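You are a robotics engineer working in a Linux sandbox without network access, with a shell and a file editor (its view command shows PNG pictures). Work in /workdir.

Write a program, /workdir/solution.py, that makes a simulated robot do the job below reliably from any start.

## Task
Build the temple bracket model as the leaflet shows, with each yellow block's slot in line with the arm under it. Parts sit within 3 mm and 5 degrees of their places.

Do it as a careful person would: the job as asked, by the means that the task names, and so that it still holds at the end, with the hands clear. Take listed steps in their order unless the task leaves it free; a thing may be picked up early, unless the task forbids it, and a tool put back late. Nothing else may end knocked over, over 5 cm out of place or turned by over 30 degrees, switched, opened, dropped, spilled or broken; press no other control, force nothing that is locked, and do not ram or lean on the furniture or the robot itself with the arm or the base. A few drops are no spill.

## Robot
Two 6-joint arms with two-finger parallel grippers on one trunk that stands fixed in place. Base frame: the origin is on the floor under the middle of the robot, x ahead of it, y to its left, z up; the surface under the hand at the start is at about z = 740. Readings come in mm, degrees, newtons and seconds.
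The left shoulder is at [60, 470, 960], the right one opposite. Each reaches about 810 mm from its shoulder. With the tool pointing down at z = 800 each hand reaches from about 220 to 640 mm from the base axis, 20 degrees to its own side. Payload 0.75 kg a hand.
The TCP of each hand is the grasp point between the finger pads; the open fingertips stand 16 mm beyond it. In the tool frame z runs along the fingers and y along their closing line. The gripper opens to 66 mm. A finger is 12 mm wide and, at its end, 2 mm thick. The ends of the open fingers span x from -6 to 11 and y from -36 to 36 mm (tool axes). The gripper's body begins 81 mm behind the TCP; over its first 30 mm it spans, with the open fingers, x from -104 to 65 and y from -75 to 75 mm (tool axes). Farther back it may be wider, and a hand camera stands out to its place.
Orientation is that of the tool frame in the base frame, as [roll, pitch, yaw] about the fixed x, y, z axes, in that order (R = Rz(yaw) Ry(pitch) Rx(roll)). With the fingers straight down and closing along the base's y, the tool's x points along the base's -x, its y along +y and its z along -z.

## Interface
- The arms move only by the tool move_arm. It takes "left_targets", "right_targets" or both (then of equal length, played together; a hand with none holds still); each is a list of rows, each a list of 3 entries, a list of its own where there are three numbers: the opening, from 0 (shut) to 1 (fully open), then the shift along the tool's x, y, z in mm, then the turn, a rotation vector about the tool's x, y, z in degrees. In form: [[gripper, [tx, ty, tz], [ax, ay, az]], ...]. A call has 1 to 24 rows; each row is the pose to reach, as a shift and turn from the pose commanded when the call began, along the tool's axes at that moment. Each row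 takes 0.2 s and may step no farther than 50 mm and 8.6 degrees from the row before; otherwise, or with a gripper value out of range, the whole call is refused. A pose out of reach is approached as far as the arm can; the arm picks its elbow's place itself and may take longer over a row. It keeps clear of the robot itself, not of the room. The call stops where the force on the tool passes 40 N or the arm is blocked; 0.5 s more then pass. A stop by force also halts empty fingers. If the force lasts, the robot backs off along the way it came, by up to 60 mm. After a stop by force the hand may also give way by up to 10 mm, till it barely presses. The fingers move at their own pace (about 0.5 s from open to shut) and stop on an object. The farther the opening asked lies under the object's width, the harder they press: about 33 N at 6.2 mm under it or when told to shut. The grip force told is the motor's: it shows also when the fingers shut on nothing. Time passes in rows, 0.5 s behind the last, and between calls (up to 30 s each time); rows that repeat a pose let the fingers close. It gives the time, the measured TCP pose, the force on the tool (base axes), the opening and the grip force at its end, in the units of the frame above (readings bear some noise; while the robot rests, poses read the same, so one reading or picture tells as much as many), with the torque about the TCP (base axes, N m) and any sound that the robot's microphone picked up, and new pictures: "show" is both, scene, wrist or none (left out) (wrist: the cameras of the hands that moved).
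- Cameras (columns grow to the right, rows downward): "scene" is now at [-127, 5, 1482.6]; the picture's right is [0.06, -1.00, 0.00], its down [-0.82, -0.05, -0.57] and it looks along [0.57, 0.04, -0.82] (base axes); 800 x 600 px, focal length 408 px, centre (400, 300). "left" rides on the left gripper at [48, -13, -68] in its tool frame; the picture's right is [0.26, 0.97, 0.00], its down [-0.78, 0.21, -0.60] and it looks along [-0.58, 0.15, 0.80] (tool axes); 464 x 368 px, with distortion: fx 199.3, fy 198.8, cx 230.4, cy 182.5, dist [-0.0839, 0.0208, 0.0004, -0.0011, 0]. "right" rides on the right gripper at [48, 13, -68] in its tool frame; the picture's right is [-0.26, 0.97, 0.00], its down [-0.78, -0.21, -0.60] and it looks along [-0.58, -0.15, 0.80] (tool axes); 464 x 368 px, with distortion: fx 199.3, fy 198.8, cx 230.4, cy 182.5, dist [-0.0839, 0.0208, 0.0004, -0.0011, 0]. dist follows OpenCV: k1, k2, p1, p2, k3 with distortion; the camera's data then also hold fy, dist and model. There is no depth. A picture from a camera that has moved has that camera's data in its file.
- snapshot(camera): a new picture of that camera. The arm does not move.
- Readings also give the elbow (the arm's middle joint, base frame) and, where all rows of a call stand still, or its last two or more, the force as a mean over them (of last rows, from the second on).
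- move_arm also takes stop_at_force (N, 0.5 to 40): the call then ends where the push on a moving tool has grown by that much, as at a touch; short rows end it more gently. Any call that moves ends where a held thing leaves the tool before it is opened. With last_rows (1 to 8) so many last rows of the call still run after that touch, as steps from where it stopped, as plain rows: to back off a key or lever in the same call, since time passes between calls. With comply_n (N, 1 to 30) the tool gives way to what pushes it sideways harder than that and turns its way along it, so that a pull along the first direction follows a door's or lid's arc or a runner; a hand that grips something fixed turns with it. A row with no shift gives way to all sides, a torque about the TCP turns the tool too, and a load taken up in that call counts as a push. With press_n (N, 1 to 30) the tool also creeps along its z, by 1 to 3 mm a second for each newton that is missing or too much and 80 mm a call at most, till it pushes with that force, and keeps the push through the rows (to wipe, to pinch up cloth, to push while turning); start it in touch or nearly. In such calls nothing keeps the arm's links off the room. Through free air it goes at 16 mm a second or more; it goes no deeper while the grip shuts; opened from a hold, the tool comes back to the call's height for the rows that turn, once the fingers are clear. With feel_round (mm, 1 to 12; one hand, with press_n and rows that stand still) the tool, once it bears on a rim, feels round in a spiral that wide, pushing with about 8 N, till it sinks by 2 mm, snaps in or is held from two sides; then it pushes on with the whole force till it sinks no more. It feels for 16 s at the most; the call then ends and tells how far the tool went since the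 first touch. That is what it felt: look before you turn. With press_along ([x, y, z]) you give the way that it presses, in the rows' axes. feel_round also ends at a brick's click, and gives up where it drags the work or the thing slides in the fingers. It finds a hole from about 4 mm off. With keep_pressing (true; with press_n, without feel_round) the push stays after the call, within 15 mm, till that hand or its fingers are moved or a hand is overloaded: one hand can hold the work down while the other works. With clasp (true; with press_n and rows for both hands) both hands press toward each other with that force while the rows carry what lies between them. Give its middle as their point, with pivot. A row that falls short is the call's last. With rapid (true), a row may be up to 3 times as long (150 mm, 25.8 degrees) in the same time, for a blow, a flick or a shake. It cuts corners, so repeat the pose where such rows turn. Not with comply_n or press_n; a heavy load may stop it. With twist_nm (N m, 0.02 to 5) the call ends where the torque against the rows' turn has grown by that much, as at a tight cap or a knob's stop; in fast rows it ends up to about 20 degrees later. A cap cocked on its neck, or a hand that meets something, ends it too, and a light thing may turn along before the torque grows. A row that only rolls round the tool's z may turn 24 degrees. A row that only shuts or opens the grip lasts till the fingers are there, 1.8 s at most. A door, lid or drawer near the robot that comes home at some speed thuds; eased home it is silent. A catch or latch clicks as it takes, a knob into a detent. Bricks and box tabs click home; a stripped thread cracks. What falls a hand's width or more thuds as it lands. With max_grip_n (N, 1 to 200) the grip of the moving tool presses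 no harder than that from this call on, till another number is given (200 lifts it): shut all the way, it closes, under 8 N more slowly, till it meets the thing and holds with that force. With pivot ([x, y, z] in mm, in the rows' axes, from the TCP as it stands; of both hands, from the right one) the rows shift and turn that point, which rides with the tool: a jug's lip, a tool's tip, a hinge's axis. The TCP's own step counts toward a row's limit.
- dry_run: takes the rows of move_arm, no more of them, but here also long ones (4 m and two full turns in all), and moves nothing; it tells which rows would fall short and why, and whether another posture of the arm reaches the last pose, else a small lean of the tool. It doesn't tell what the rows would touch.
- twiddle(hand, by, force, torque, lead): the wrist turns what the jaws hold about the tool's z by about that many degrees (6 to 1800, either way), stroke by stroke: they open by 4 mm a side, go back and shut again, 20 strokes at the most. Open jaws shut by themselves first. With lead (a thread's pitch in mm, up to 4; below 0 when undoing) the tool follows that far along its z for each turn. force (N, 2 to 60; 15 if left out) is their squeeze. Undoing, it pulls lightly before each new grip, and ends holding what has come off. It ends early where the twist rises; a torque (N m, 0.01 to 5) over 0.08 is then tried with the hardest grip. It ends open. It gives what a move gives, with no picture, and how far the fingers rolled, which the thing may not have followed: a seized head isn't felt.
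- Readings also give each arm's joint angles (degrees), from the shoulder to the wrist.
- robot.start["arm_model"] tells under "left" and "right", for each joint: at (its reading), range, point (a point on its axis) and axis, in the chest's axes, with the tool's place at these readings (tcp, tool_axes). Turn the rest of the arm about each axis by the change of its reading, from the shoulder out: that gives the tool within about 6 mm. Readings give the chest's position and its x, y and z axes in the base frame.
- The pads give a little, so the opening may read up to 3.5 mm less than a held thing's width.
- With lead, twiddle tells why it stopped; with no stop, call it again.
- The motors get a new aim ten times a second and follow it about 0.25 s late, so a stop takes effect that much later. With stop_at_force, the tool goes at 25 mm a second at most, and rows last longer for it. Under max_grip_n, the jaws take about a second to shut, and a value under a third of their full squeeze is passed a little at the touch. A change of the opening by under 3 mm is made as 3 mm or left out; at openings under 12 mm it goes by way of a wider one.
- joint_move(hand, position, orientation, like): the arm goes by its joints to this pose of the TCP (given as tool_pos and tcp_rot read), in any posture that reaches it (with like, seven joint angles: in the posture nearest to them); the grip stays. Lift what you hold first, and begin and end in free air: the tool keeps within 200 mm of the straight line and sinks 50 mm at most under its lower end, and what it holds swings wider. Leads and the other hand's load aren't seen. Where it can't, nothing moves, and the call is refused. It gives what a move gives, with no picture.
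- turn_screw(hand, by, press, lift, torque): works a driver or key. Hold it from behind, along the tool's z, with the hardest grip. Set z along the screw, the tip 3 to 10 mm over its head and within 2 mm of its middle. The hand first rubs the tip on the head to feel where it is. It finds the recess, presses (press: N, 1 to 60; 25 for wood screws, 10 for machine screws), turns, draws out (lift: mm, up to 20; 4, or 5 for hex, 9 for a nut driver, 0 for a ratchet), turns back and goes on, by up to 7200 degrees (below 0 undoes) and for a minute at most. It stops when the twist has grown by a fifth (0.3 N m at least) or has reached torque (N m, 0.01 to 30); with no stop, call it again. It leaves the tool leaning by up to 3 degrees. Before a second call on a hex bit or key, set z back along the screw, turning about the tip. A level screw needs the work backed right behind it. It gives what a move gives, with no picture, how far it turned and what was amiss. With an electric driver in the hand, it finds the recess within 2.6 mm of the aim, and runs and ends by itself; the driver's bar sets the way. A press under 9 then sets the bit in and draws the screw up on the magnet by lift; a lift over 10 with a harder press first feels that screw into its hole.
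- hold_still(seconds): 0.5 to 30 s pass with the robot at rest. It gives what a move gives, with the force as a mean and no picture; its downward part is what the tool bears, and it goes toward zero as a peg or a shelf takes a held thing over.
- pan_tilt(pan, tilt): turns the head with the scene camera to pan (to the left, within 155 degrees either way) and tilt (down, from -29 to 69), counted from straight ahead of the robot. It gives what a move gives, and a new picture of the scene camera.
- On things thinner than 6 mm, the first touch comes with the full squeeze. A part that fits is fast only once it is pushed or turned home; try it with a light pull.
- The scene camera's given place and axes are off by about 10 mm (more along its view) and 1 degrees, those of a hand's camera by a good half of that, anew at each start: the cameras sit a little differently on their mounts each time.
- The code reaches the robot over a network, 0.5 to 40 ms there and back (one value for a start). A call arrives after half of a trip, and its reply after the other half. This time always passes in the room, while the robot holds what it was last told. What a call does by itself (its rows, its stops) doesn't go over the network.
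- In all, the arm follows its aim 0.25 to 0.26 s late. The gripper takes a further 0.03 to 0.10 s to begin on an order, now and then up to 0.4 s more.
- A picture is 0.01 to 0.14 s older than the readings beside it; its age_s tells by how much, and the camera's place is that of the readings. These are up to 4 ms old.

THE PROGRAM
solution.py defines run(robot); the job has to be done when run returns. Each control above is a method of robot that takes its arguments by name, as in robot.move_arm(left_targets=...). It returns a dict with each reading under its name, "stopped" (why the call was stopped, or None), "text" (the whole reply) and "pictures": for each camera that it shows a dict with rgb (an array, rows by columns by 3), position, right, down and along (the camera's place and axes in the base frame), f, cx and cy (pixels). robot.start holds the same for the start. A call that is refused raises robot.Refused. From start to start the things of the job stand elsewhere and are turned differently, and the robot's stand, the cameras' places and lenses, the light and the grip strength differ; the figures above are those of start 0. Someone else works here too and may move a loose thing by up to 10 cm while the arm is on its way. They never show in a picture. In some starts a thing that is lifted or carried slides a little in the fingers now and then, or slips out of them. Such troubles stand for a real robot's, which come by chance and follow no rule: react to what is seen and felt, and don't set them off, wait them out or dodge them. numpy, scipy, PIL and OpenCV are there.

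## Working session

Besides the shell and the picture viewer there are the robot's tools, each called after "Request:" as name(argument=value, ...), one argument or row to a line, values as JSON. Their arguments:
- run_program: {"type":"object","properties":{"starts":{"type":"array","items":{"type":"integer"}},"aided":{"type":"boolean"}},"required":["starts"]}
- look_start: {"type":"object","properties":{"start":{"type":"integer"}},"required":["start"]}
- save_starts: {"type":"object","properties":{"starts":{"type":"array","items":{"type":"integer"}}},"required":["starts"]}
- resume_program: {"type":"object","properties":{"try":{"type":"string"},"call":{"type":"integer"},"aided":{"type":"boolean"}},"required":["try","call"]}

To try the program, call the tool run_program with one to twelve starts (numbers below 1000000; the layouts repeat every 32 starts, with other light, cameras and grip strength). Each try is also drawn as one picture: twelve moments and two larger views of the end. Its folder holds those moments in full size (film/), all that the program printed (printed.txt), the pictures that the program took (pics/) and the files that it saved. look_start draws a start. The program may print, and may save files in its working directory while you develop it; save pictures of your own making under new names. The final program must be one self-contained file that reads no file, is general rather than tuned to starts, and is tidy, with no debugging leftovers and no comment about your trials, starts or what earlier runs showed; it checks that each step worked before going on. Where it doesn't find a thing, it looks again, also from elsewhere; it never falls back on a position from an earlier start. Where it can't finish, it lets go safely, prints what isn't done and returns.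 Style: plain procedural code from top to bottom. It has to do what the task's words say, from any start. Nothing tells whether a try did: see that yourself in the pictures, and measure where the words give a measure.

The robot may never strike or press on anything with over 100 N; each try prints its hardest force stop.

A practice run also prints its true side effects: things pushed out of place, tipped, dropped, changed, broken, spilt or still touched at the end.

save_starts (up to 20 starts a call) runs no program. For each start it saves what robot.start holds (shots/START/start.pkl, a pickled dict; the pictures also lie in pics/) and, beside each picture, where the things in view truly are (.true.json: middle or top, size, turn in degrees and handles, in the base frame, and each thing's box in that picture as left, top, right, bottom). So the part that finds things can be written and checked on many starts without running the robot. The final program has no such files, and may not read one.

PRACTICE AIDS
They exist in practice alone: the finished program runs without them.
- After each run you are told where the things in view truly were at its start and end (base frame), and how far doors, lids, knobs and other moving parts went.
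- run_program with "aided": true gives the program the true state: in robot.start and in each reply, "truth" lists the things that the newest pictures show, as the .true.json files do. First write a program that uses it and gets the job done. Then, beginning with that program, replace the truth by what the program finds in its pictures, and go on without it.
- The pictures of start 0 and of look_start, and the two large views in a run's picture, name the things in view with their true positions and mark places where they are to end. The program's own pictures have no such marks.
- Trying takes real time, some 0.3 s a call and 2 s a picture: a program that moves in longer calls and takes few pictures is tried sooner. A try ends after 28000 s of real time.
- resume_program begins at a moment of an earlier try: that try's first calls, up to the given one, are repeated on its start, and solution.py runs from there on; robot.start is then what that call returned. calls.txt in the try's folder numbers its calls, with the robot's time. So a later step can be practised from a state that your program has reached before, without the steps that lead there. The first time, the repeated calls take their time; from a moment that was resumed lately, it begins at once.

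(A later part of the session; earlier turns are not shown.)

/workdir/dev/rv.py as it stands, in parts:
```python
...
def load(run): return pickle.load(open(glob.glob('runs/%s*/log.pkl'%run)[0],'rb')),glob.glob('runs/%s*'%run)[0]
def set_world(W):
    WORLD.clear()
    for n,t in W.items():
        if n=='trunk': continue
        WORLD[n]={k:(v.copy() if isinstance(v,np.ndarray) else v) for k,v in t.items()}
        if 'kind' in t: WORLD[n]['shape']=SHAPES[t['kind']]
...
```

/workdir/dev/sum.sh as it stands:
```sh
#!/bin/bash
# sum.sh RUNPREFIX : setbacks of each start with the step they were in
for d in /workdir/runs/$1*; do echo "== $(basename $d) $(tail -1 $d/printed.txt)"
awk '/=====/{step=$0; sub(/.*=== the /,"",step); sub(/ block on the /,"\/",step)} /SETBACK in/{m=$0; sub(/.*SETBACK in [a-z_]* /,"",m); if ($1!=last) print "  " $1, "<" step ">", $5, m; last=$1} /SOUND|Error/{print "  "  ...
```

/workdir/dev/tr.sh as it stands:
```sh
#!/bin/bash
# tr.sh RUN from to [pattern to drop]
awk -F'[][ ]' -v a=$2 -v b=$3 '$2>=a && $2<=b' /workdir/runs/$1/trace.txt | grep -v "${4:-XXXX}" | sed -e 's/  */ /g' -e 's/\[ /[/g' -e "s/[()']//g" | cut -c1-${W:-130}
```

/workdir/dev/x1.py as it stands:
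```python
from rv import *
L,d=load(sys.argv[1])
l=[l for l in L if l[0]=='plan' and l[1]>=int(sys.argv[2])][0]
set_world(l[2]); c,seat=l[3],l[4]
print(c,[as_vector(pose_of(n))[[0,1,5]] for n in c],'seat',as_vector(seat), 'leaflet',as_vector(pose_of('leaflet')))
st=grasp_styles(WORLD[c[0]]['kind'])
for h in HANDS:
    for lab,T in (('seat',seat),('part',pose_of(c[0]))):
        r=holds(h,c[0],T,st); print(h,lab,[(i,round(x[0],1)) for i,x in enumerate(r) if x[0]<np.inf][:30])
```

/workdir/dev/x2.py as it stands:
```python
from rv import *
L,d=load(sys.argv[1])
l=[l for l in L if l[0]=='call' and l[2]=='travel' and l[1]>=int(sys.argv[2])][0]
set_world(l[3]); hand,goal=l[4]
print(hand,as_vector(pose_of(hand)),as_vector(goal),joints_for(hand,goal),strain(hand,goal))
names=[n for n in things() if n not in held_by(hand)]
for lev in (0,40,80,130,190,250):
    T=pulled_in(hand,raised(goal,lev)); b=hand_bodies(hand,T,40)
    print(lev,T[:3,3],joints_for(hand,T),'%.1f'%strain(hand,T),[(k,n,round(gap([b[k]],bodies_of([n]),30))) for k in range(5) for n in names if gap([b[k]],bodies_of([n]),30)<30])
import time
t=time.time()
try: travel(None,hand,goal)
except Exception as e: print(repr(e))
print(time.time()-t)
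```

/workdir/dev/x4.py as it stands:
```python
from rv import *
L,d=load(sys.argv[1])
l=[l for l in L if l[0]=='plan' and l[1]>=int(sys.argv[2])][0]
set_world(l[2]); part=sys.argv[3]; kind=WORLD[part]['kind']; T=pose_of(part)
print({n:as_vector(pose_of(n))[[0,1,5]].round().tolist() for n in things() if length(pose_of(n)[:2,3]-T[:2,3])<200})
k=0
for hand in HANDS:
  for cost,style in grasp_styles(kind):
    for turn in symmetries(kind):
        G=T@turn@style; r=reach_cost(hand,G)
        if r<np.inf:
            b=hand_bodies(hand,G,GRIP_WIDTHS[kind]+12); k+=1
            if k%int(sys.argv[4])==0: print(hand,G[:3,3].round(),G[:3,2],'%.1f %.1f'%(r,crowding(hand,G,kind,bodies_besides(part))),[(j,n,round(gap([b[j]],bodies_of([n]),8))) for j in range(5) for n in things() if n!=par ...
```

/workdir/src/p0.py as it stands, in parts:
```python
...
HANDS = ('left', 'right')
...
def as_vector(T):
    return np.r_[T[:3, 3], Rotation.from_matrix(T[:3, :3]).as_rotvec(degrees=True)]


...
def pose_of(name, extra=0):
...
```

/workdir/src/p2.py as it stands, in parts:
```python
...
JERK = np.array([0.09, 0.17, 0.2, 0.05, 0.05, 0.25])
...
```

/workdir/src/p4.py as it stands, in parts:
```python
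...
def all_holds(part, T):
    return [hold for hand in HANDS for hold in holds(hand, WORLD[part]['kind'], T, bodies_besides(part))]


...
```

Request:
run_program(
  starts=[3,4,5,6,7,8,9,19],
  aided=true,
)

```text
start 3: the program ran to its end; ended at 373 s after 254 calls; force stops 0; side effects: none; picture: runs/021_start3/film.png
truly, at the start (base frame, mm): red column middle [370.0, -95.0, 789.0], turned -90.0 degrees; capital block middle [371.0, -190.0, 754.0], turned -78.0 degrees; short blue arm middle [431.0, 167.0, 753.0], turned -89.0 degrees; short green arm middle [340.0, 313.0, 753.0], turned -99.0 degrees; bearing block middle [385.0, -35.0, 749.0], turned -85.0 degrees; bearing block middle [434.0, -120.0, 749.0], turned -77.0 degrees; bearing block middle [457.0, -231.0, 749.0], turned -101.0 degrees; bearing block middle [409.0, -262.0, 749.0], turned -77.0 degrees; middle blue arm middle [399.0, 346.0, 753.0], turned -97.0 degrees; middle green arm middle [447.0, 358.0, 753.0], turned -87.0 degrees; bearing block middle [628.0, -60.0, 749.0], turned -91.0 degrees; bearing block middle [484.0, -147.0, 749.0], turned -94.0 degrees; bearing block middle [636.0, -149.0, 749.0], turned -115.0 degrees; bearing block middle [570.0, -327.0, 749.0], turned -97.0 degrees; long blue arm middle [493.0, 294.0, 753.0], turned -93.0 degrees; long green arm middle [559.0, 317.0, 753.0], turned -98.0 degrees
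truly, at the end (base frame, mm): red column middle [520.0, 80.0, 795.0], turned 1.0 degrees; capital block middle [520.0, 80.0, 842.0], turned -89.0 degrees; short blue arm middle [520.0, 80.0, 858.0], turned -89.0 degrees; short green arm middle [668.0, 42.0, 748.0], turned -44.0 degrees; bearing block middle [385.0, -35.0, 749.0], turned -85.0 degrees; bearing block middle [434.0, -120.0, 749.0], turned -77.0 degrees; bearing block middle [457.0, -231.0, 749.0], turned -101.0 degrees; bearing block middle [409.0, -262.0, 749.0], turned -77.0 degrees; middle blue arm middle [399.0, 346.0, 753.0], turned -97.0 degrees; middle green arm middle [447.0, 358.0, 753.0], turned -87.0 degrees; bearing block middle [628.0, -60.0, 749.0], turned -91.0 degrees; bearing block middle [484.0, -147.0, 749.0], turned -94.0 degrees; bearing block middle [636.0, -149.0, 749.0], turned -115.0 degrees; bearing block middle [570.0, -327.0, 749.0], turned -97.0 degrees; long blue arm middle [493.0, 294.0, 753.0], turned -93.0 degrees; long green arm middle [559.0, 317.0, 753.0], turned -98.0 degrees
the capital 1 is not seen in the fingers; looking again
the short green is not seen in its place; looking again
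no short green was found; looking again
no grasp is free; looking again
no grasp is free; looking again
no grasp is free; looking again
placed 3 calls 254 cpu 42

start 4: the program ran to its end; ended at 140 s after 81 calls; force stops 0; side effects: none; picture: runs/021_start4/film.png
truly, at the start (base frame, mm): red column middle [370.0, -95.0, 789.0], turned -90.0 degrees; capital block middle [398.0, -217.0, 754.0], turned -118.0 degrees; short blue arm middle [378.0, 28.0, 753.0], turned -78.0 degrees; short green arm middle [345.0, 312.0, 753.0], turned -94.0 degrees; bearing block middle [551.0, -20.0, 749.0], turned -126.0 degrees; bearing block middle [438.0, -76.0, 749.0], turned -122.0 degrees; bearing block middle [454.0, -146.0, 749.0], turned -88.0 degrees; bearing block middle [389.0, -308.0, 749.0], turned -101.0 degrees; middle blue arm middle [397.0, 313.0, 753.0], turned -94.0 degrees; middle green arm middle [444.0, 322.0, 753.0], turned -86.0 degrees; bearing block middle [539.0, -105.0, 749.0], turned -89.0 degrees; bearing block middle [633.0, -58.0, 749.0], turned -72.0 degrees; bearing block middle [533.0, -185.0, 749.0], turned -57.0 degrees; bearing block middle [476.0, -266.0, 749.0], turned -60.0 degrees; long blue arm middle [503.0, 350.0, 753.0], turned -90.0 degrees; long green arm middle [538.0, 396.0, 753.0], turned -89.0 degrees
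truly, at the end (base frame, mm): red column middle [520.0, 80.0, 795.0], turned 0.0 degrees; capital block middle [398.0, -217.0, 754.0], turned -118.0 degrees; short blue arm middle [378.0, 28.0, 753.0], turned -78.0 degrees; short green arm middle [345.0, 312.0, 753.0], turned -94.0 degrees; bearing block middle [551.0, -20.0, 749.0], turned -126.0 degrees; bearing block middle [438.0, -76.0, 749.0], turned -122.0 degrees; bearing block middle [454.0, -146.0, 749.0], turned -88.0 degrees; bearing block middle [389.0, -308.0, 749.0], turned -101.0 degrees; middle blue arm middle [397.0, 313.0, 753.0], turned -94.0 degrees; middle green arm middle [444.0, 322.0, 753.0], turned -86.0 degrees; bearing block middle [539.0, -105.0, 749.0], turned -89.0 degrees; bearing block middle [633.0, -58.0, 749.0], turned -72.0 degrees; bearing block middle [533.0, -185.0, 749.0], turned -57.0 degrees; bearing block middle [476.0, -266.0, 749.0], turned -60.0 degrees; long blue arm middle [503.0, 350.0, 753.0], turned -90.0 degrees; long green arm middle [538.0, 396.0, 753.0], turned -89.0 degrees
no grasp is free; looking again
no grasp is free; looking again
no grasp is free; looking again
no grasp is free; looking again
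no grasp is free; looking again
no grasp is free; looking again
placed 1 calls 81 cpu 17

start 5: the program ran to its end; ended at 272 s after 186 calls; force stops 0; side effects: none; picture: runs/021_start5/film.png
truly, at the start (base frame, mm): red column middle [320.0, -145.0, 789.0], turned -90.0 degrees; capital block middle [350.0, -224.0, 754.0], turned -102.0 degrees; short blue arm middle [302.0, 41.0, 753.0], turned -98.0 degrees; short green arm middle [260.0, 243.0, 753.0], turned -90.0 degrees; bearing block middle [367.0, -15.0, 749.0], turned -102.0 degrees; bearing block middle [435.0, -101.0, 749.0], turned -53.0 degrees; bearing block middle [422.0, -238.0, 749.0], turned -81.0 degrees; bearing block middle [362.0, -301.0, 749.0], turned -92.0 degrees; middle blue arm middle [339.0, 283.0, 753.0], turned -92.0 degrees; middle green arm middle [393.0, 186.0, 753.0], turned -96.0 degrees; bearing block middle [552.0, -90.0, 749.0], turned -122.0 degrees; bearing block middle [440.0, -152.0, 749.0], turned -85.0 degrees; bearing block middle [590.0, -244.0, 749.0], turned -69.0 degrees; bearing block middle [472.0, -359.0, 749.0], turned -101.0 degrees; long blue arm middle [443.0, 297.0, 753.0], turned -95.0 degrees; long green arm middle [512.0, 340.0, 753.0], turned -103.0 degrees
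truly, at the end (base frame, mm): red column middle [470.0, 30.0, 795.0], turned 0.0 degrees; capital block middle [470.0, 30.0, 842.0], turned -180.0 degrees; short blue arm middle [469.0, 30.0, 858.0], turned -90.0 degrees; short green arm middle [603.0, 87.0, 748.0], turned 10.0 degrees; bearing block middle [367.0, -15.0, 749.0], turned -102.0 degrees; bearing block middle [435.0, -101.0, 749.0], turned -53.0 degrees; bearing block middle [422.0, -238.0, 749.0], turned -81.0 degrees; bearing block middle [362.0, -301.0, 749.0], turned -92.0 degrees; middle blue arm middle [339.0, 283.0, 753.0], turned -92.0 degrees; middle green arm middle [393.0, 186.0, 753.0], turned -96.0 degrees; bearing block middle [552.0, -90.0, 749.0], turned -122.0 degrees; bearing block middle [440.0, -152.0, 749.0], turned -85.0 degrees; bearing block middle [590.0, -244.0, 749.0], turned -69.0 degrees; bearing block middle [472.0, -359.0, 749.0], turned -101.0 degrees; long blue arm middle [443.0, 297.0, 753.0], turned -95.0 degrees; long green arm middle [512.0, 340.0, 753.0], turned -103.0 degrees
the capital 1 is not where it was; looking again
the short green is not seen in its place; looking again
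no grasp is free; looking again
no grasp is free; looking again
no grasp is free; looking again
no grasp is free; looking again
placed 3 calls 186 cpu 30

start 6: the program ran to its end; ended at 1162 s after 917 calls; force stops 0; side effects: dg long green is still touched; picture: runs/021_start6/film.png
truly, at the start (base frame, mm): red column middle [370.0, -95.0, 789.0], turned -90.0 degrees; capital block middle [347.0, -168.0, 754.0], turned -96.0 degrees; short blue arm middle [346.0, 111.0, 753.0], turned -58.0 degrees; short green arm middle [327.0, 316.0, 753.0], turned -88.0 degrees; bearing block middle [467.0, -63.0, 749.0], turned -114.0 degrees; bearing block middle [461.0, -164.0, 749.0], turned -106.0 degrees; bearing block middle [412.0, -189.0, 749.0], turned -78.0 degrees; bearing block middle [455.0, -290.0, 749.0], turned -62.0 degrees; middle blue arm middle [403.0, 330.0, 753.0], turned -102.0 degrees; middle green arm middle [465.0, 286.0, 753.0], turned -99.0 degrees; bearing block middle [617.0, -26.0, 749.0], turned -85.0 degrees; bearing block middle [518.0, -149.0, 749.0], turned -95.0 degrees; bearing block middle [644.0, -94.0, 749.0], turned -62.0 degrees; bearing block middle [515.0, -263.0, 749.0], turned -96.0 degrees; long blue arm middle [535.0, 389.0, 753.0], turned -82.0 degrees; long green arm middle [628.0, 284.0, 753.0], turned -82.0 degrees
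truly, at the end (base frame, mm): red column middle [520.0, 80.0, 795.0], turned 0.0 degrees; capital block middle [521.0, 80.0, 842.0], turned 0.0 degrees; short blue arm middle [521.0, 80.0, 858.0], turned -90.0 degrees; bearing block middle [521.0, 6.0, 904.0], turned 90.0 degrees; bearing block middle [450.0, 78.0, 904.0], turned -180.0 degrees; bearing block middle [455.0, -290.0, 749.0], turned -62.0 degrees; middle blue arm middle [522.0, 78.0, 888.0], turned -90.0 degrees; middle green arm middle [521.0, 79.0, 888.0], turned 0.0 degrees; bearing block middle [617.0, -26.0, 749.0], turned -85.0 degrees; bearing block middle [481.0, 79.0, 874.0], turned -180.0 degrees; bearing block middle [521.0, 119.0, 874.0], turned -90.0 degrees; bearing block middle [515.0, -263.0, 749.0], turned -96.0 degrees; long blue arm middle [521.0, 81.0, 918.0], turned 90.0 degrees; long green arm middle [493.0, 106.0, 1001.0], turned 0.0 degrees; bearing block middle [521.0, 40.0, 874.0], turned 90.0 degrees; bearing block middle [521.0, 150.0, 904.0], turned -90.0 degrees
the capital 1 is not where it was; looking again
the capital 1 has slipped out of the fingers; looking again
the long green 1 does not go into its joint; looking again
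there is no room to put the long green 1 down; looking again
there is no room to put the long green 1 down; looking again
there is no room to put the long green 1 down; looking again
Traceback (most recent call last):
  File "solution.py", line 1560, in run
    try: _run(_Robot(robot))
         ~~~~^^^^^^^^^^^^^^^
  File "solution.py", line 1487, in run
    free_hands(robot)
    ~~~~~~~~~~^^^^^^^
  File "solution.py", line 1551, in g
    try: return f(robot, *a, **k)
                ~^^^^^^^^^^^^^^^^
  File "solution.py", line 1461, in free_hands
    raise Setback(f'there is no room to put the {part} down')
<run_path>.Setback: there is no room to put the long green 1 down

placed 15 calls 917 cpu 129

start 7: the program ran to its end; ended at 1027 s after 839 calls; force stops 0; side effects: none; picture: runs/021_start7/film.png
truly, at the start (base frame, mm): red column middle [320.0, -145.0, 789.0], turned -90.0 degrees; capital block middle [306.0, -229.0, 754.0], turned -68.0 degrees; short blue arm middle [259.0, 24.0, 753.0], turned -91.0 degrees; short green arm middle [281.0, 248.0, 753.0], turned -116.0 degrees; bearing block middle [391.0, -78.0, 749.0], turned -75.0 degrees; bearing block middle [449.0, -98.0, 749.0], turned -70.0 degrees; bearing block middle [408.0, -262.0, 749.0], turned -83.0 degrees; bearing block middle [294.0, -302.0, 749.0], turned -112.0 degrees; middle blue arm middle [352.0, 226.0, 753.0], turned -90.0 degrees; middle green arm middle [396.0, 292.0, 753.0], turned -95.0 degrees; bearing block middle [600.0, -112.0, 749.0], turned -125.0 degrees; bearing block middle [458.0, -213.0, 749.0], turned -101.0 degrees; bearing block middle [396.0, -186.0, 749.0], turned -112.0 degrees; bearing block middle [593.0, -217.0, 749.0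], turned -93.0 degrees; long blue arm middle [459.0, 278.0, 753.0], turned -98.0 degrees; long green arm middle [540.0, 291.0, 753.0], turned -81.0 degrees
truly, at the end (base frame, mm): red column middle [470.0, 30.0, 795.0], turned 0.0 degrees; capital block middle [470.0, 30.0, 842.0], turned -90.0 degrees; short blue arm middle [470.0, 30.0, 858.0], turned -90.0 degrees; bearing block middle [469.0, 70.0, 874.0], turned -90.0 degrees; bearing block middle [470.0, -10.0, 874.0], turned -89.0 degrees; bearing block middle [469.0, -73.0, 934.0], turned -90.0 degrees; bearing block middle [270.0, -59.0, 749.0], turned 180.0 degrees; middle blue arm middle [469.0, 31.0, 888.0], turned -90.0 degrees; bearing block middle [469.0, 103.0, 904.0], turned 90.0 degrees; bearing block middle [469.0, -41.0, 904.0], turned -90.0 degrees; bearing block middle [572.0, 33.0, 934.0], turned 180.0 degrees; long blue arm middle [469.0, 32.0, 918.0], turned -90.0 degrees; long green arm middle [469.0, 32.0, 918.0], turned 1.0 degrees; bearing block middle [541.0, 32.0, 904.0], turned -179.0 degrees; bearing block middle [398.0, 31.0, 904.0], turned 1.0 degrees; bearing block middle [538.0, -369.0, 749.0], turned -120.0 degrees
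the left hand has no free way; looking again
the left hand has no free way; looking again
the left hand has no free way; looking again
the left hand has no free way; looking again
the left hand has no free way; looking again
the left hand has no free way; looking again
placed 18 calls 839 cpu 116

start 8: the program ran to its end; ended at 903 s after 709 calls; force stops 0; side effects: none; picture: runs/021_start8/film.png
truly, at the start (base frame, mm): red column middle [320.0, -245.0, 789.0], turned -90.0 degrees; capital block middle [322.0, -386.0, 754.0], turned -56.0 degrees; short blue arm middle [344.0, -87.0, 753.0], turned -111.0 degrees; short green arm middle [284.0, 155.0, 753.0], turned -92.0 degrees; bearing block middle [519.0, -183.0, 749.0], turned -98.0 degrees; bearing block middle [351.0, -311.0, 749.0], turned -71.0 degrees; bearing block middle [412.0, -296.0, 749.0], turned -123.0 degrees; bearing block middle [390.0, -391.0, 749.0], turned -88.0 degrees; middle blue arm middle [346.0, 126.0, 753.0], turned -95.0 degrees; middle green arm middle [392.0, 182.0, 753.0], turned -92.0 degrees; bearing block middle [432.0, -229.0, 749.0], turned -55.0 degrees; bearing block middle [490.0, -309.0, 749.0], turned -90.0 degrees; bearing block middle [594.0, -236.0, 749.0], turned -86.0 degrees; bearing block middle [592.0, -361.0, 749.0], turned -124.0 degrees; long blue arm middle [453.0, 222.0, 753.0], turned -87.0 degrees; long green arm middle [545.0, 223.0, 753.0], turned -64.0 degrees
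truly, at the end (base frame, mm): red column middle [470.0, -70.0, 795.0], turned -90.0 degrees; capital block middle [470.0, -70.0, 842.0], turned -180.0 degrees; short blue arm middle [469.0, -69.0, 858.0], turned -90.0 degrees; bearing block middle [471.0, -141.0, 904.0], turned -89.0 degrees; bearing block middle [469.0, 34.0, 934.0], turned -90.0 degrees; middle blue arm middle [470.0, -69.0, 888.0], turned -89.0 degrees; bearing block middle [469.0, -29.0, 874.0], turned -90.0 degrees; bearing block middle [470.0, 3.0, 904.0], turned -89.0 degrees; bearing block middle [542.0, -69.0, 904.0], turned -180.0 degrees; bearing block middle [575.0, -69.0, 934.0], turned -180.0 degrees; long blue arm middle [471.0, -70.0, 918.0], turned -89.0 degrees; long green arm middle [471.0, -70.0, 918.0], turned -180.0 degrees; bearing block middle [470.0, -109.0, 874.0], turned -89.0 degrees; bearing block middle [471.0, -174.0, 934.0], turned -89.0 degrees; bearing block middle [367.0, -70.0, 934.0], turned -180.0 degrees
the block 9 is not where it was; looking again
placed 20 calls 709 cpu 106

start 9: the program ran to its end; ended at 170 s after 95 calls; force stops 0; side effects: none; picture: runs/021_start9/film.png
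truly, at the start (base frame, mm): red column middle [370.0, -95.0, 789.0], turned -90.0 degrees; capital block middle [392.0, -188.0, 754.0], turned -76.0 degrees; short blue arm middle [374.0, 143.0, 753.0], turned -83.0 degrees; short green arm middle [345.0, 330.0, 753.0], turned -79.0 degrees; bearing block middle [348.0, 8.0, 749.0], turned -62.0 degrees; bearing block middle [467.0, -85.0, 749.0], turned -119.0 degrees; bearing block middle [463.0, -137.0, 749.0], turned -80.0 degrees; bearing block middle [432.0, -276.0, 749.0], turned -84.0 degrees; middle blue arm middle [396.0, 324.0, 753.0], turned -88.0 degrees; middle green arm middle [443.0, 277.0, 753.0], turned -93.0 degrees; bearing block middle [609.0, -41.0, 749.0], turned -55.0 degrees; bearing block middle [532.0, -67.0, 749.0], turned -59.0 degrees; bearing block middle [508.0, -220.0, 749.0], turned -59.0 degrees; bearing block middle [520.0, -284.0, 749.0], turned -104.0 degrees; long blue arm middle [492.0, 331.0, 753.0], turned -91.0 degrees; long green arm middle [550.0, 325.0, 753.0], turned -94.0 degrees
truly, at the end (base frame, mm): red column middle [520.0, 80.0, 795.0], turned 0.0 degrees; capital block middle [392.0, -188.0, 754.0], turned -76.0 degrees; short blue arm middle [374.0, 143.0, 753.0], turned -83.0 degrees; short green arm middle [345.0, 330.0, 753.0], turned -79.0 degrees; bearing block middle [348.0, 8.0, 749.0], turned -62.0 degrees; bearing block middle [467.0, -85.0, 749.0], turned -119.0 degrees; bearing block middle [463.0, -137.0, 749.0], turned -80.0 degrees; bearing block middle [432.0, -276.0, 749.0], turned -84.0 degrees; middle blue arm middle [396.0, 324.0, 753.0], turned -88.0 degrees; middle green arm middle [443.0, 277.0, 753.0], turned -93.0 degrees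; bearing block middle [609.0, -41.0, 749.0], turned -55.0 degrees; bearing block middle [532.0, -67.0, 749.0], turned -59.0 degrees; bearing block middle [508.0, -220.0, 749.0], turned -59.0 degrees; bearing block middle [520.0, -284.0, 749.0], turned -104.0 degrees; long blue arm middle [492.0, 331.0, 753.0], turned -91.0 degrees; long green arm middle [550.0, 325.0, 753.0], turned -94.0 degrees
no grasp is free; looking again
no grasp is free; looking again
no grasp is free; looking again
no grasp is free; looking again
no grasp is free; looking again
no grasp is free; looking again
placed 1 calls 95 cpu 16

start 19: the program ran to its end; ended at 312 s after 222 calls; force stops 0; side effects: none; picture: runs/021_start19/film.png
truly, at the start (base frame, mm): red column middle [370.0, -95.0, 789.0], turned -90.0 degrees; capital block middle [353.0, -229.0, 754.0], turned -97.0 degrees; short blue arm middle [319.0, 189.0, 753.0], turned -98.0 degrees; short green arm middle [335.0, 311.0, 753.0], turned -118.0 degrees; bearing block middle [455.0, -94.0, 749.0], turned -81.0 degrees; bearing block middle [395.0, -168.0, 749.0], turned -71.0 degrees; bearing block middle [453.0, -158.0, 749.0], turned -73.0 degrees; bearing block middle [539.0, -331.0, 749.0], turned -124.0 degrees; middle blue arm middle [397.0, 222.0, 753.0], turned -87.0 degrees; middle green arm middle [479.0, 331.0, 753.0], turned -90.0 degrees; bearing block middle [605.0, 6.0, 749.0], turned -124.0 degrees; bearing block middle [652.0, -89.0, 749.0], turned -123.0 degrees; bearing block middle [466.0, -212.0, 749.0], turned -86.0 degrees; bearing block middle [486.0, -289.0, 749.0], turned -76.0 degrees; long blue arm middle [522.0, 383.0, 753.0], turned -88.0 degrees; long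 green arm middle [570.0, 355.0, 753.0], turned -88.0 degrees
truly, at the end (base frame, mm): red column middle [520.0, 80.0, 795.0], turned -1.0 degrees; capital block middle [520.0, 80.0, 842.0], turned -91.0 degrees; short blue arm middle [519.0, 79.0, 858.0], turned -91.0 degrees; short green arm middle [645.0, 80.0, 753.0], turned 0.0 degrees; bearing block middle [455.0, -94.0, 749.0], turned -81.0 degrees; bearing block middle [395.0, -168.0, 749.0], turned -71.0 degrees; bearing block middle [453.0, -158.0, 749.0], turned -73.0 degrees; bearing block middle [539.0, -331.0, 749.0], turned -124.0 degrees; middle blue arm middle [397.0, 222.0, 753.0], turned -87.0 degrees; middle green arm middle [479.0, 331.0, 753.0], turned -90.0 degrees; bearing block middle [605.0, 6.0, 749.0], turned -124.0 degrees; bearing block middle [652.0, -89.0, 749.0], turned -123.0 degrees; bearing block middle [466.0, -212.0, 749.0], turned -86.0 degrees; bearing block middle [486.0, -289.0, 749.0], turned -76.0 degrees; long blue arm middle [522.0, 383.0, 753.0], turned -88.0 degrees; long green arm middle [570.0, 355.0, 753.0], turned -88.0 degrees
the short green is not seen in its place; looking again
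no hand can look at a place; looking again
no hand can look at a place; looking again
no hand can look at a place; looking again
no hand can look at a place; looking again
no hand can look at a place; looking again
placed 3 calls 222 cpu 37
```

```bash
cd /workdir && dev/sum.sh 021 3; for s in 19 5; do n=$(grep "=== the short green" runs/021_start$s/trace.txt | head -1 | sed 's/\[\([0-9]*\) .*/\1/'); m=$(grep "short green is not seen" runs/021_start$s/trace.txt | head -1 | sed 's/\[\([0-9]*\) .*/\1/'); grep "plan short green" runs/021_start$s/trace.txt | head -1; dev/tr.sh 021_start$s $((m-16)) $m; done
```

```text
== 021_start19 placed 3 calls 222 cpu 37
  [214 <short green> seated the short green is not seen in its place
  [218 <short green> find_parts no hand can look at a place
  [219 <short green> find_parts no hand can look at a place
== 021_start3 placed 3 calls 254 cpu 42
  [112 <capital> pick the capital 1 is not seen in the fingers
  [217 <short green> seated the short green is not seen in its place
  [242 <short green> build_step no short green was found
== 021_start4 placed 1 calls 81 cpu 17
  [73 <capital> build_step no grasp is free
  [77 <capital> build_step no grasp is free
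  [78 <capital> build_step no grasp is free
== 021_start5 placed 3 calls 186 cpu 30
  [76 <capital> pick the capital 1 is not where it was
  [179 <short green> seated the short green is not seen in its place
  [183 <short green> build_step no grasp is free
== 021_start6 placed 15 calls 917 cpu 129
  [79 <capital> pick the capital 1 is not where it was
  [116 179] SOUND ['heard: thud']
  [116 <capital> travel the capital 1 has slipped out of the fingers
== 021_start7 placed 18 calls 839 cpu 116
  [834 <left/long blue> travel the left hand has no free way
  [835 <left/long blue> travel the left hand has no free way
  [836 <left/long blue> travel the left hand has no free way
== 021_start8 placed 20 calls 709 cpu 106
  [405 <right/middle blue> pick the block 9 is not where it was
== 021_start9 placed 1 calls 95 cpu 16
  [87 <capital> build_step no grasp is free
  [91 <capital> build_step no grasp is free
  [92 <capital> build_step no grasp is free
[180 259]  plan short green 1 [326.8 301.8  62.2] cost 1.0 left tcp [-43.3   0.   22. ] z [ 0.2  0.  -1. ] relay None 1.2s
[198 287] look l, [0.8 0.1 1.6 0.1 0.1 -0. ] 0.2s base:139/0.65 k1:19/0.38 k11:28/0.74 sG1:56/1.00
[198 287] misfit [-0.3 0.2 22.3 -0. -0.1 -0.1] side 0.3
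[199 288] nudge [0.3 -0.2 -9. ] err [1.7 -1.7 2.2 -0.4 -0.3 0.2] contact
[200 288] look l, [-0.1 -0.1 -0.4 -0.1 0.1 -0. ] 0.2s base:139/0.61 k1:20/0.33 k11:29/0.70 sG1:67/0.88
[200 288] misfit [1.8 -1.8 16.2 -0.2 -0.2 0.2] side 1.9
[201 289] nudge [-1.7 1.8 -0.2] err [-0.9 1.3 -1.8 0.6 0.6 0.3] 
[202 290] nudge [0.9 -1.3 1.8] err [1.1 -1.5 -0.8 -0.1 0. 0.2] 
[203 291] nudge [-1.1 1.5 0.8] err [0.3 -0.5 -1.5 0.2 0.3 0.2] 
[204 291] look l, [0.5 0.1 -0.4 0.1 0. 0. ] 0.2s k1:16/0.45 k11:29/0.69 sG1:66/0.86
[204 291] misfit [0. -0.5 15. 0.1 0.4 -0. ] side 0.5
[205 292] nudge [-0. 0.5 -7. ] err [1.5 -0.9 3.6 0.1 0.1 -0.1] contact
[206 292] look l, [0.1 -0.2 0.1 0. 0.1 0. ] 0.2s k1:16/0.41 k11:27/0.67 sG1:66/0.86
[206 292] misfit [1.3 -1.1 11. 0.2 -0. 0.1] side 1.3
[207 293] nudge [-1.4 1.1 -3.3] err [0.7 -0.6 3. 0.3 0.3 -0. ] contact
[208 293] look l, [-0.1 0.2 -0.3 -0. 0.1 0. ] 0.2s k1:14/0.35 k11:28/0.64 sG1:68/0.87
[208 293] misfit [0.7 -0.5 11.2 0.4 0.4 0.1] side 0.7
[209 294] nudge [-0.6 0.5 -3.2] err [0.5 -0.5 3.1 0.4 0.5 -0. ] contact
[210 294] look l, [-0.1 -0. -0.1 -0. 0. -0. ] 0.2s k1:14/0.35 k11:28/0.69 capital:11/0.68 sG1:68/0.88
[210 294] misfit [0.6 -0.5 11.2 0.4 0.5 0.2] side 0.6
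[210 294] release 
[213 298] glide [0. 0. 38.] err [-0.2 -1.5 2.5 -0.2 0. -0.1]
[213 298] seated 
[214 298] look l, [-1.2 0.5 0.9 -0.1 -0. -0.2] 0.4s k1:10/0.15 sG:85/0.28
[214 298] SETBACK in seated the short green is not seen in its place
[214 298] SETBACK in build_step the short green is not seen in its place
[214 298] free_hands 
[140 210]  plan short green 1 [265.1 244.9  89.5] cost 1.3 left tcp [-43.3   0.   22. ] z [ 0.2  0.  -1. ] relay None 1.3s
[163 244] nudge [-0.9 0.5 -0.4] err [-0.8 -0.8 -0.3 -0.3 0.2 -0.1] 
[164 244] nudge [0.8 0.8 0.3] err [-0.2 0.6 -0.2 0. 0.1 -0.2] 
[165 244] look l, [0.8 -0.2 -0.3 0. 0.2 0. ] 0.3s sG1:72/0.84
[165 244] misfit [-1.1 0.4 24.1 0.1 0.4 -0.5] side 1.1
[166 246] nudge [1.1 -0.3 -0.1] err [-0.4 -0.1 1.5 0. 0.2 -0.4] 
[167 246] look l, [-0.1 0. -0. 0. -0. -0. ] 0.2s sG1:56/1.00
[167 246] misfit [-0.3 -0. 25.8 -0.2 0.4 0.1] side 0.3
[168 247] nudge [0.4 0.1 -9. ] err [-0.4 0.7 -4.5 0.6 0.8 0.1] contact
[169 247] look l, [0. 0.2 0.1 -0. -0.1 -0. ] 0.3s k9:17/0.00 sG1:68/0.84
[169 247] misfit [-0.4 0.8 12.1 0.8 0.5 -0.1] side 0.8
[170 248] nudge [0.2 -1. -4.1] err [1.4 -1. 3.1 0.3 0.4 0. ] contact
[171 248] look l, [0.3 -0.1 -0.1 -0. 0. -0. ] 0.3s k9:18/0.00 sG1:71/0.83
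[171 248] misfit [1. -1. 10.9 0.4 0.1 1. ] side 1.4
[172 249] nudge [-1.2 1. -3.1] err [1.3 -0.8 2.9 0.5 0.4 0.1] contact
[173 249] look l, [0.1 -0.1 -0.1 0. -0. -0. ] 0.3s k9:18/0.00 column:16/0.69 sG1:71/0.82
[173 249] misfit [1.2 -1. 10.8 0.5 0.1 0.8] side 1.3
[174 250] nudge [-1.4 0.8 -3. ] err [1.4 -0.8 3. 0.4 0.2 0.1] contact
[175 250] look l, [0.1 0. -0.1 -0. -0. -0. ] 0.3s k9:18/0.00 sG1:71/0.84
[175 250] misfit [1. -0.9 10.9 0.6 0.1 0.8] side 1.2
[175 250] release 
[178 255] glide [0. 0. 38.] err [0.6 -0.5 -0.7 0.1 0.1 -0.4]
[178 255] seated 
[179 255] look l, [-1.3 0.2 0.4 -0. 0. -0.1] 0.5s sG:49/0.29
[179 255] SETBACK in seated the short green is not seen in its place
[179 255] SETBACK in build_step the short green is not seen in its place
[179 255] free_hands awk: cmd. line:1: warning: escape sequence `\/' treated as plain `/'
awk: cmd. line:1: warning: escape sequence `\/' treated as plain `/'
awk: cmd. line:1: warning: escape sequence `\/' treated as plain `/'
awk: cmd. line:1: warning: escape sequence `\/' treated as plain `/'
awk: cmd. line:1: warning: escape sequence `\/' treated as plain `/'
awk: cmd. line:1: warning: escape sequence `\/' treated as plain `/'
awk: cmd. line:1: warning: escape sequence `\/' treated as plain `/'
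awk: cmd. line:1: warning: escape sequence `\/' treated as plain `/'
```

```bash
cd /workdir && sed -i 's|"\\/"|"/"|' dev/sum.sh && python3 dev/rv.py 021_start19 198 204 210 214n; sed -n '209,214p' runs/021_start19/calls.txt; ls runs/021_start19/film | head -20
```

```text
209 293.7 s move_arm
210 293.7 s snapshot
211 295.6 s move_arm
212 296.9 s move_arm
213 298.3 s move_arm
214 298.3 s snapshot
00_0s.png
01_25s.png
02_43s.png
03_65s.png
04_92s.png
05_117s.png
06_138s.png
07_177s.png
08_224s.png
09_281s.png
10_308s.png
11_312s.png
```

View /workdir/pics/a.png

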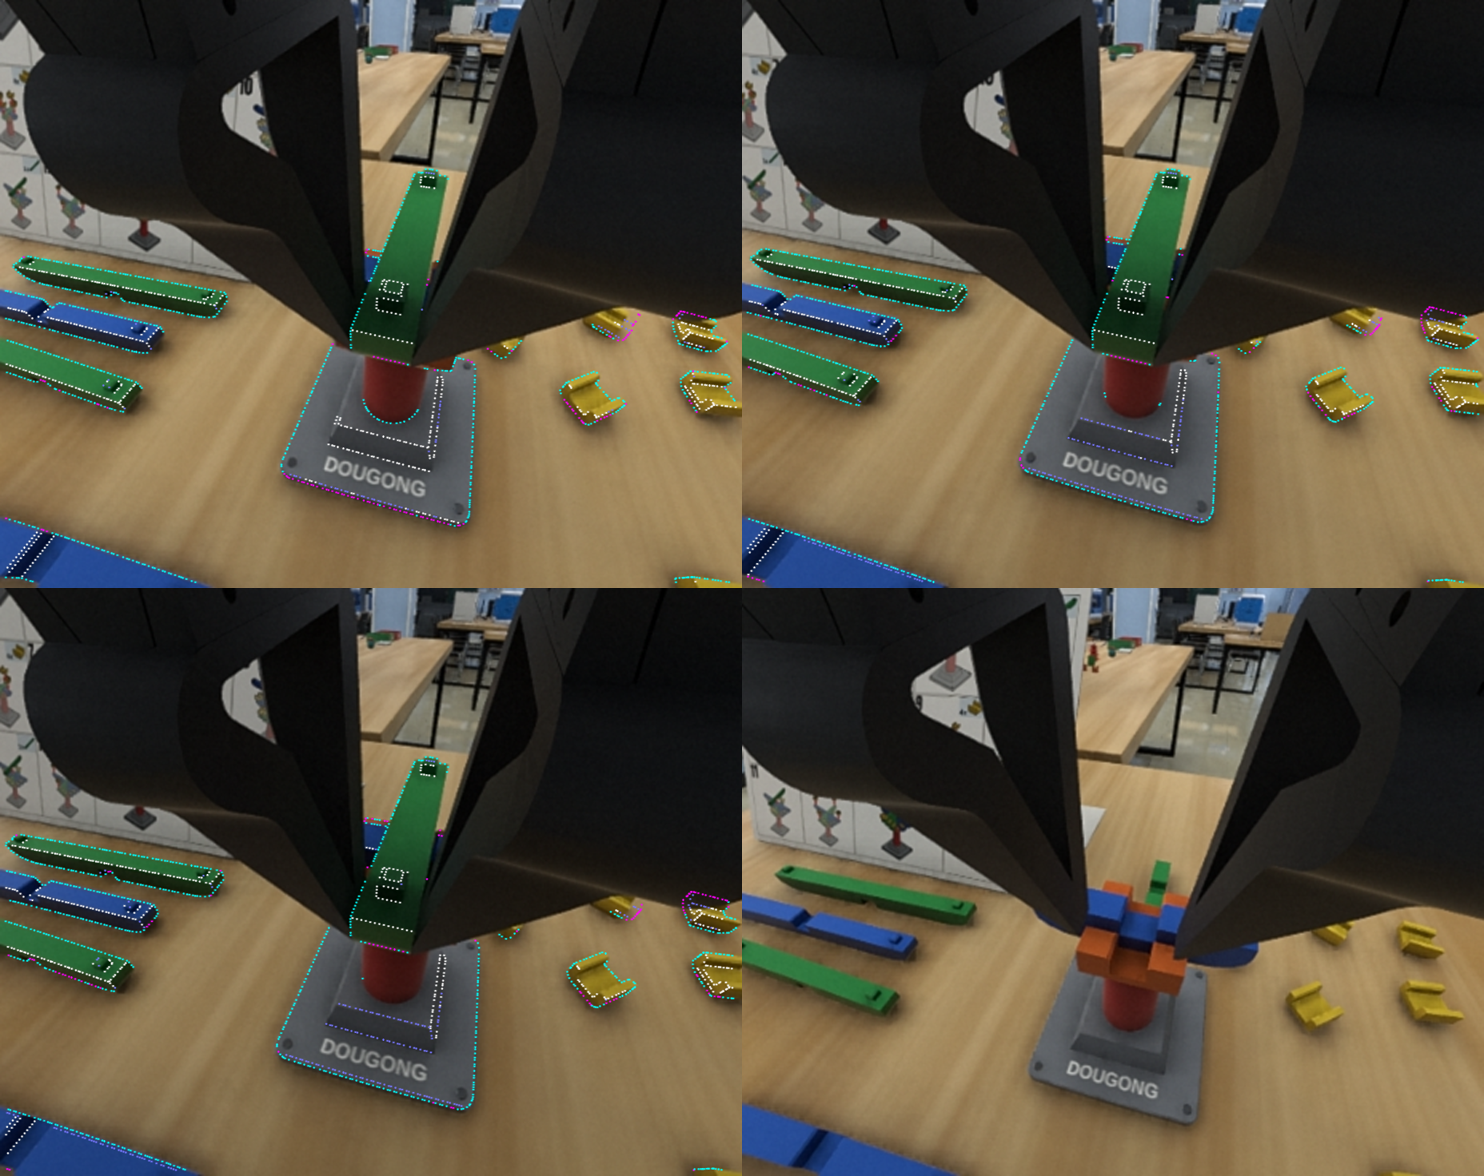

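```bash
cd /workdir && cat > dev/x5.py <<'E'
from rv import *
import matplotlib; matplotlib.use('Agg'); import matplotlib.pyplot as plt
fig,ax=plt.subplots(4,3,figsize=(15,13))
for k,run in enumerate(sys.argv[1:3]):
  L,d=load(run); hand=sys.argv[3]
  M=[l for l in L if l[0]=='move' and l[1]==hand and l[5] is not None and l[7]]
  q0,t,q1,c=(np.array([m[i] for m in M]) for i in (2,3,4,5)); n=np.array([m[6] for m in M])
  for j in range(6):
    a=ax[2*k+j//3,j%3]; x=(t-q0)[:,j]; a.scatter(x.clip(-2.5,2.5),(q1-t)[:,j],s=7,c=np.where(n>1,'r','b')); a.set_ylim(-.8,.8); a.grid(); a.set_title('%s j%d'%(run,j))
plt.tight_layout(); plt.savefig('pics/a.png',dpi=90)
E
python3 dev/x5.py 021_start6 021_start8 right; python3 dev/x1.py 021_start4 73 2>&1 | tail -3; python3 dev/x2.py 021_start7 834
```

```text
    for along in (17, 26, 36, 44, 60, 76, 92) if along < SHAPES[kind]['high'][0]
                                                         ~~~~~~^^^^^^
KeyError: 'capital 1'
left [ 229.32  471.55 1010.72   -0.09 -179.99   -0.35] [275.04 -40.12 806.02  -0.24 170.     0.02] [-69.49  62.72  45.63   5.11  69.97 -74.39] 0.0
0 [275.04 -40.12 806.02] [-69.49  62.72  45.63   5.11  69.97 -74.39] 0.0 [(0, 'block 1', 29), (1, 'block 1', 29)]
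40 [275.04 -40.12 846.02] [-69.49  59.77  43.39   4.8   75.08 -73.43] 0.0 []
80 [275.04 -40.12 886.02] [-69.49  57.71  39.51   4.56  80.93 -72.4 ] 0.0 []
130 [275.04 -40.12 936.02] [-69.49  56.85  31.53   4.4   89.64 -70.93] 0.1 []
190 [275.04 -40.12 996.02] [-69.49  62.27   9.58   4.71 105.94 -68.15] inf []
250 [ 265.4   -12.85 1056.02] [-69.52  56.03   9.4    5.06 112.26 -67.02] inf []
Setback('the left hand has no free way')
0.0376286506652832Traceback (most recent call last):
  File "/workdir/dev/x5.py", line 2, in <module>
    import matplotlib; matplotlib.use('Agg'); import matplotlib.pyplot as plt
    ^^^^^^^^^^^^^^^^^
ModuleNotFoundError: No module named 'matplotlib'
```

View /workdir/pics/a.png

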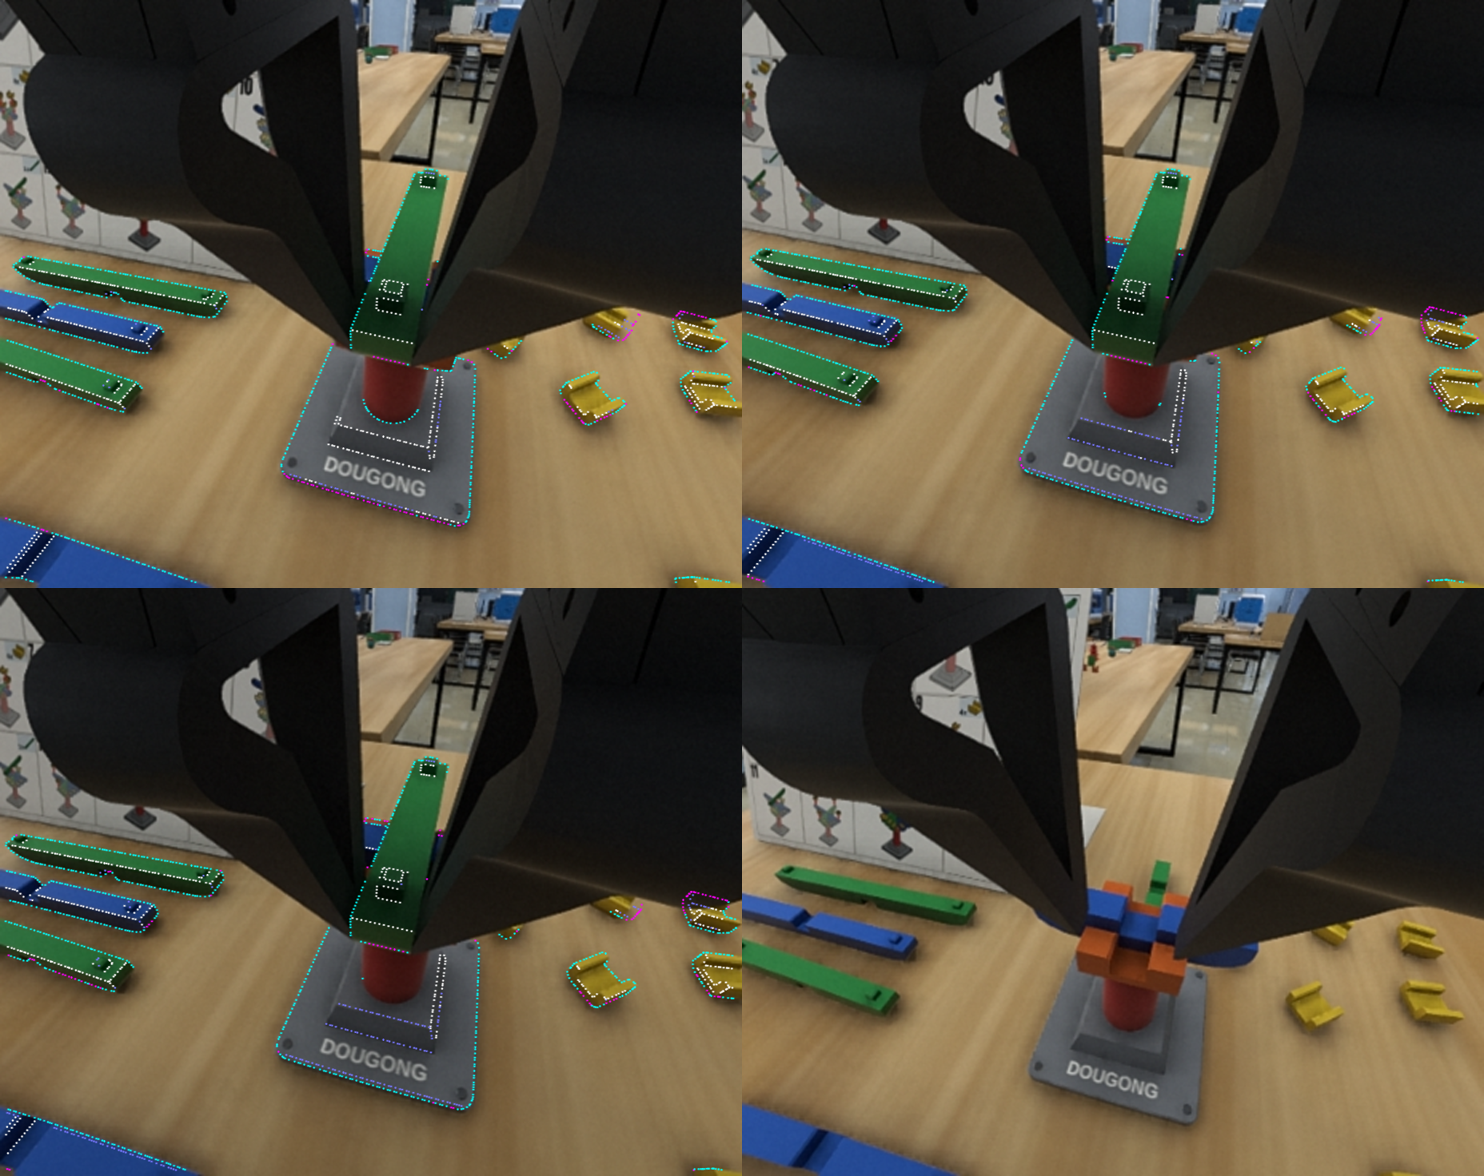

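```bash
cd /workdir && cat > dev/x5.py <<'E'
from rv import *
rows=[]
for run in sys.argv[1:]:
  L,d=load(run)
  for hand in HANDS:
    M=[l for l in L if l[0]=='move' and l[1]==hand and l[5] is not None]
    last=np.zeros(6)
    for m in M:
        q0,t,q1,c=m[2:6]
        if m[7] and m[6]==1:
            for j in range(6): rows.append((j,t[j]-q0[j],q1[j]-t[j],last[j],q1[j]-q0[j]))
        mv=q1-q0; last=np.where(abs(mv)>.03,np.sign(mv),last)
R=np.array(rows)
for j in range(6):
    r=R[R[:,0]==j]; out=[]
    for lo,hi in ((-9,-.6),(-.6,-.25),(-.25,-JERK[j]/2),(-JERK[j]/2,JERK[j]/2),(JERK[j]/2,.25),(.25,.6),(.6,9)):
        s=r[(r[:,1]>=lo)&(r[:,1]<hi)]
        out.append('/'.join('%3d %+.2f±%.2f'%(len(u),u[:,2].mean(),u[:,2].std()) if len(u)>3 else '-' for u in (s[s[:,3]<0],s[s[:,3]>0])))
    print(j,' | '.join(out))
E
python3 dev/x5.py 021_start6 021_start7 021_start8 020_start0 020_start1 020_start2
cat > dev/x1.py <<'E'
from rv import *
L,d=load(sys.argv[1])
l=[l for l in L if l[0]=='plan' and l[1]>=int(sys.argv[2])][0]
set_world(l[2]); c,seat=l[3],l[4]
print(c,[as_vector(pose_of(n))[[0,1,5]] for n in c],'seat',as_vector(seat), 'leaflet',as_vector(pose_of('leaflet')))
for lab,T in (('seat',seat),('part',pose_of(c[0]))):
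    r=all_holds(c[0],T); print(lab,' '.join('%s%d:%.1f'%(x[1][0],i%(len(r)//2),x[0]) for i,x in enumerate(r) if x[0]<np.inf)[:400])
E
python3 dev/x1.py 021_start4 73;python3 dev/x1.py 021_start9 87;  python3 dev/x4.py 021_start4 73 'capital 1' 3 | head -14
```

```text
0 -/- | -/- | -/- | 372 -0.00±0.03/432 -0.00±0.03 | -/- |   4 -0.13±0.08/- | -/-
1   4 -0.18±0.23/  7 +0.25±0.16 |  15 +0.04±0.24/ 47 +0.03±0.21 |  16 +0.05±0.14/ 20 +0.09±0.17 | 224 -0.00±0.08/409 +0.01±0.06 |  10 +0.03±0.22/ 12 -0.03±0.11 |  12 -0.03±0.12/ 38 -0.08±0.15 | -/  5 -0.48±0.38
2   5 +0.22±0.58/  4 +0.08±0.57 | -/- | -/- | 283 +0.02±0.15/504 +0.01±0.19 | -/- |   4 -0.14±0.26/  4 -0.32±0.11 |  12 -0.27±0.44/-
3  10 +0.18±0.18/ 21 +0.08±0.28 |  50 +0.09±0.22/ 73 -0.01±0.25 |  75 +0.00±0.14/ 92 -0.08±0.16 |  55 +0.01±0.12/ 83 -0.05±0.12 |  95 -0.00±0.18/108 -0.00±0.15 |  73 -0.01±0.21/ 47 -0.07±0.21 |  24 -0.00±0.25/ 14 -0.05±0.24
4  11 +0.07±0.26/ 15 +0.04±0.30 |  91 +0.03±0.30/112 +0.05±0.29 | 112 +0.00±0.23/ 79 -0.04±0.29 |  60 +0.06±0.27/ 24 +0.05±0.23 | 102 +0.02±0.23/ 35 -0.03±0.21 | 120 +0.03±0.27/ 17 +0.00±0.23 |  39 +0.02±0.34/-
5   8 -0.03±0.28/ 13 +0.09±0.32 |  26 -0.08±0.25/ 47 +0.03±0.24 |   5 +0.05±0.17/- | 306 -0.01±0.11/298 +0.01±0.10 |   8 -0.00±0.21/  6 -0.02±0.09 |  55 +0.02±0.20/ 31 -0.03±0.22 |  12 -0.08±0.28/  4 -0.14±0.17
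['capital 1'] [array([ 410.92, -208.36,   61.57])] seat [537.75  92.09 827.07   0.02   0.11   0.09] leaflet [685.48 369.   740.     0.     0.   -20.  ]
seat l0:0.6 l1:0.3 l2:0.2 l4:0.6 l5:0.0 l6:0.1 l7:0.2 l8:0.2 l9:0.4
part r1:0.3 r2:0.1 r3:0.0 r4:0.0 r5:0.0 r6:0.1 r7:0.2 r8:0.7
['capital 1'] [array([ 375.41, -204.12,   13.93])] seat [504.42  65.02 828.62   0.11   0.03  -0.42] leaflet [625.17 209.08 740.     0.     0.    16.  ]
seat l0:0.6 l1:0.3 l2:0.2 l4:0.3 l5:0.0 l6:0.1 l7:0.2 l8:0.2 l9:0.4
part r1:0.3 r2:0.1 r3:0.0 r4:0.0 r5:0.0 r6:0.4 r7:0.7 r8:1.4
{'holder': [384.0, -87.0, -0.0], 'capital 1': [411.0, -208.0, 62.0], 'block 1': [546.0, -177.0, 123.0], 'block 6': [452.0, -67.0, 57.0], 'block 7': [468.0, -138.0, 92.0], 'block 9': [489.0, -256.0, 119.0], 'block 10': [541.0, -239.0, 89.0], 'block 11': [401.0, -299.0, 79.0], 'block 12': [553.0, -97.0, 90.0]}
right [ 407. -215.  761.] [ 0.34  0.62 -0.71] 0.5 inf [(2, 'table', -4)]
right [ 405. -205.  763.] [ 0.44 -0.24 -0.87] 0.0 0.0 []
right [ 413. -204.  764.] [-0.12 -0.23 -0.97] 0.0 0.0 []
right [ 415. -211.  764.] [-0.23  0.12 -0.97] 0.0 0.0 []
right [ 410. -210.  764.] [-0. -0. -1.] 0.6 0.0 []
right [ 410. -208.  765.] [-0.15  0.08 -0.98] 0.0 0.0 []
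right [ 410. -209.  766.] [ 0.16  0.3  -0.94] 0.3 0.0 []
right [ 410. -208.  766.] [ 0.3  -0.16 -0.94] 0.0 0.0 []
right [ 412. -206.  766.] [-0.24 -0.44 -0.87] 0.9 0.3 []
right [ 414. -210.  765.] [-0.54  0.29 -0.79] 0.1 1.0 []
right [ 409. -213.  764.] [ 0.34  0.62 -0.71] 1.0 0.4 []
right [ 407. -206.  764.] [ 0.62 -0.34 -0.71] 0.1 0.4 []
right [ 406. -206.  764.] [ 0.69 -0.38 -0.62] 0.3 inf [(4, 'table', 3)]
```

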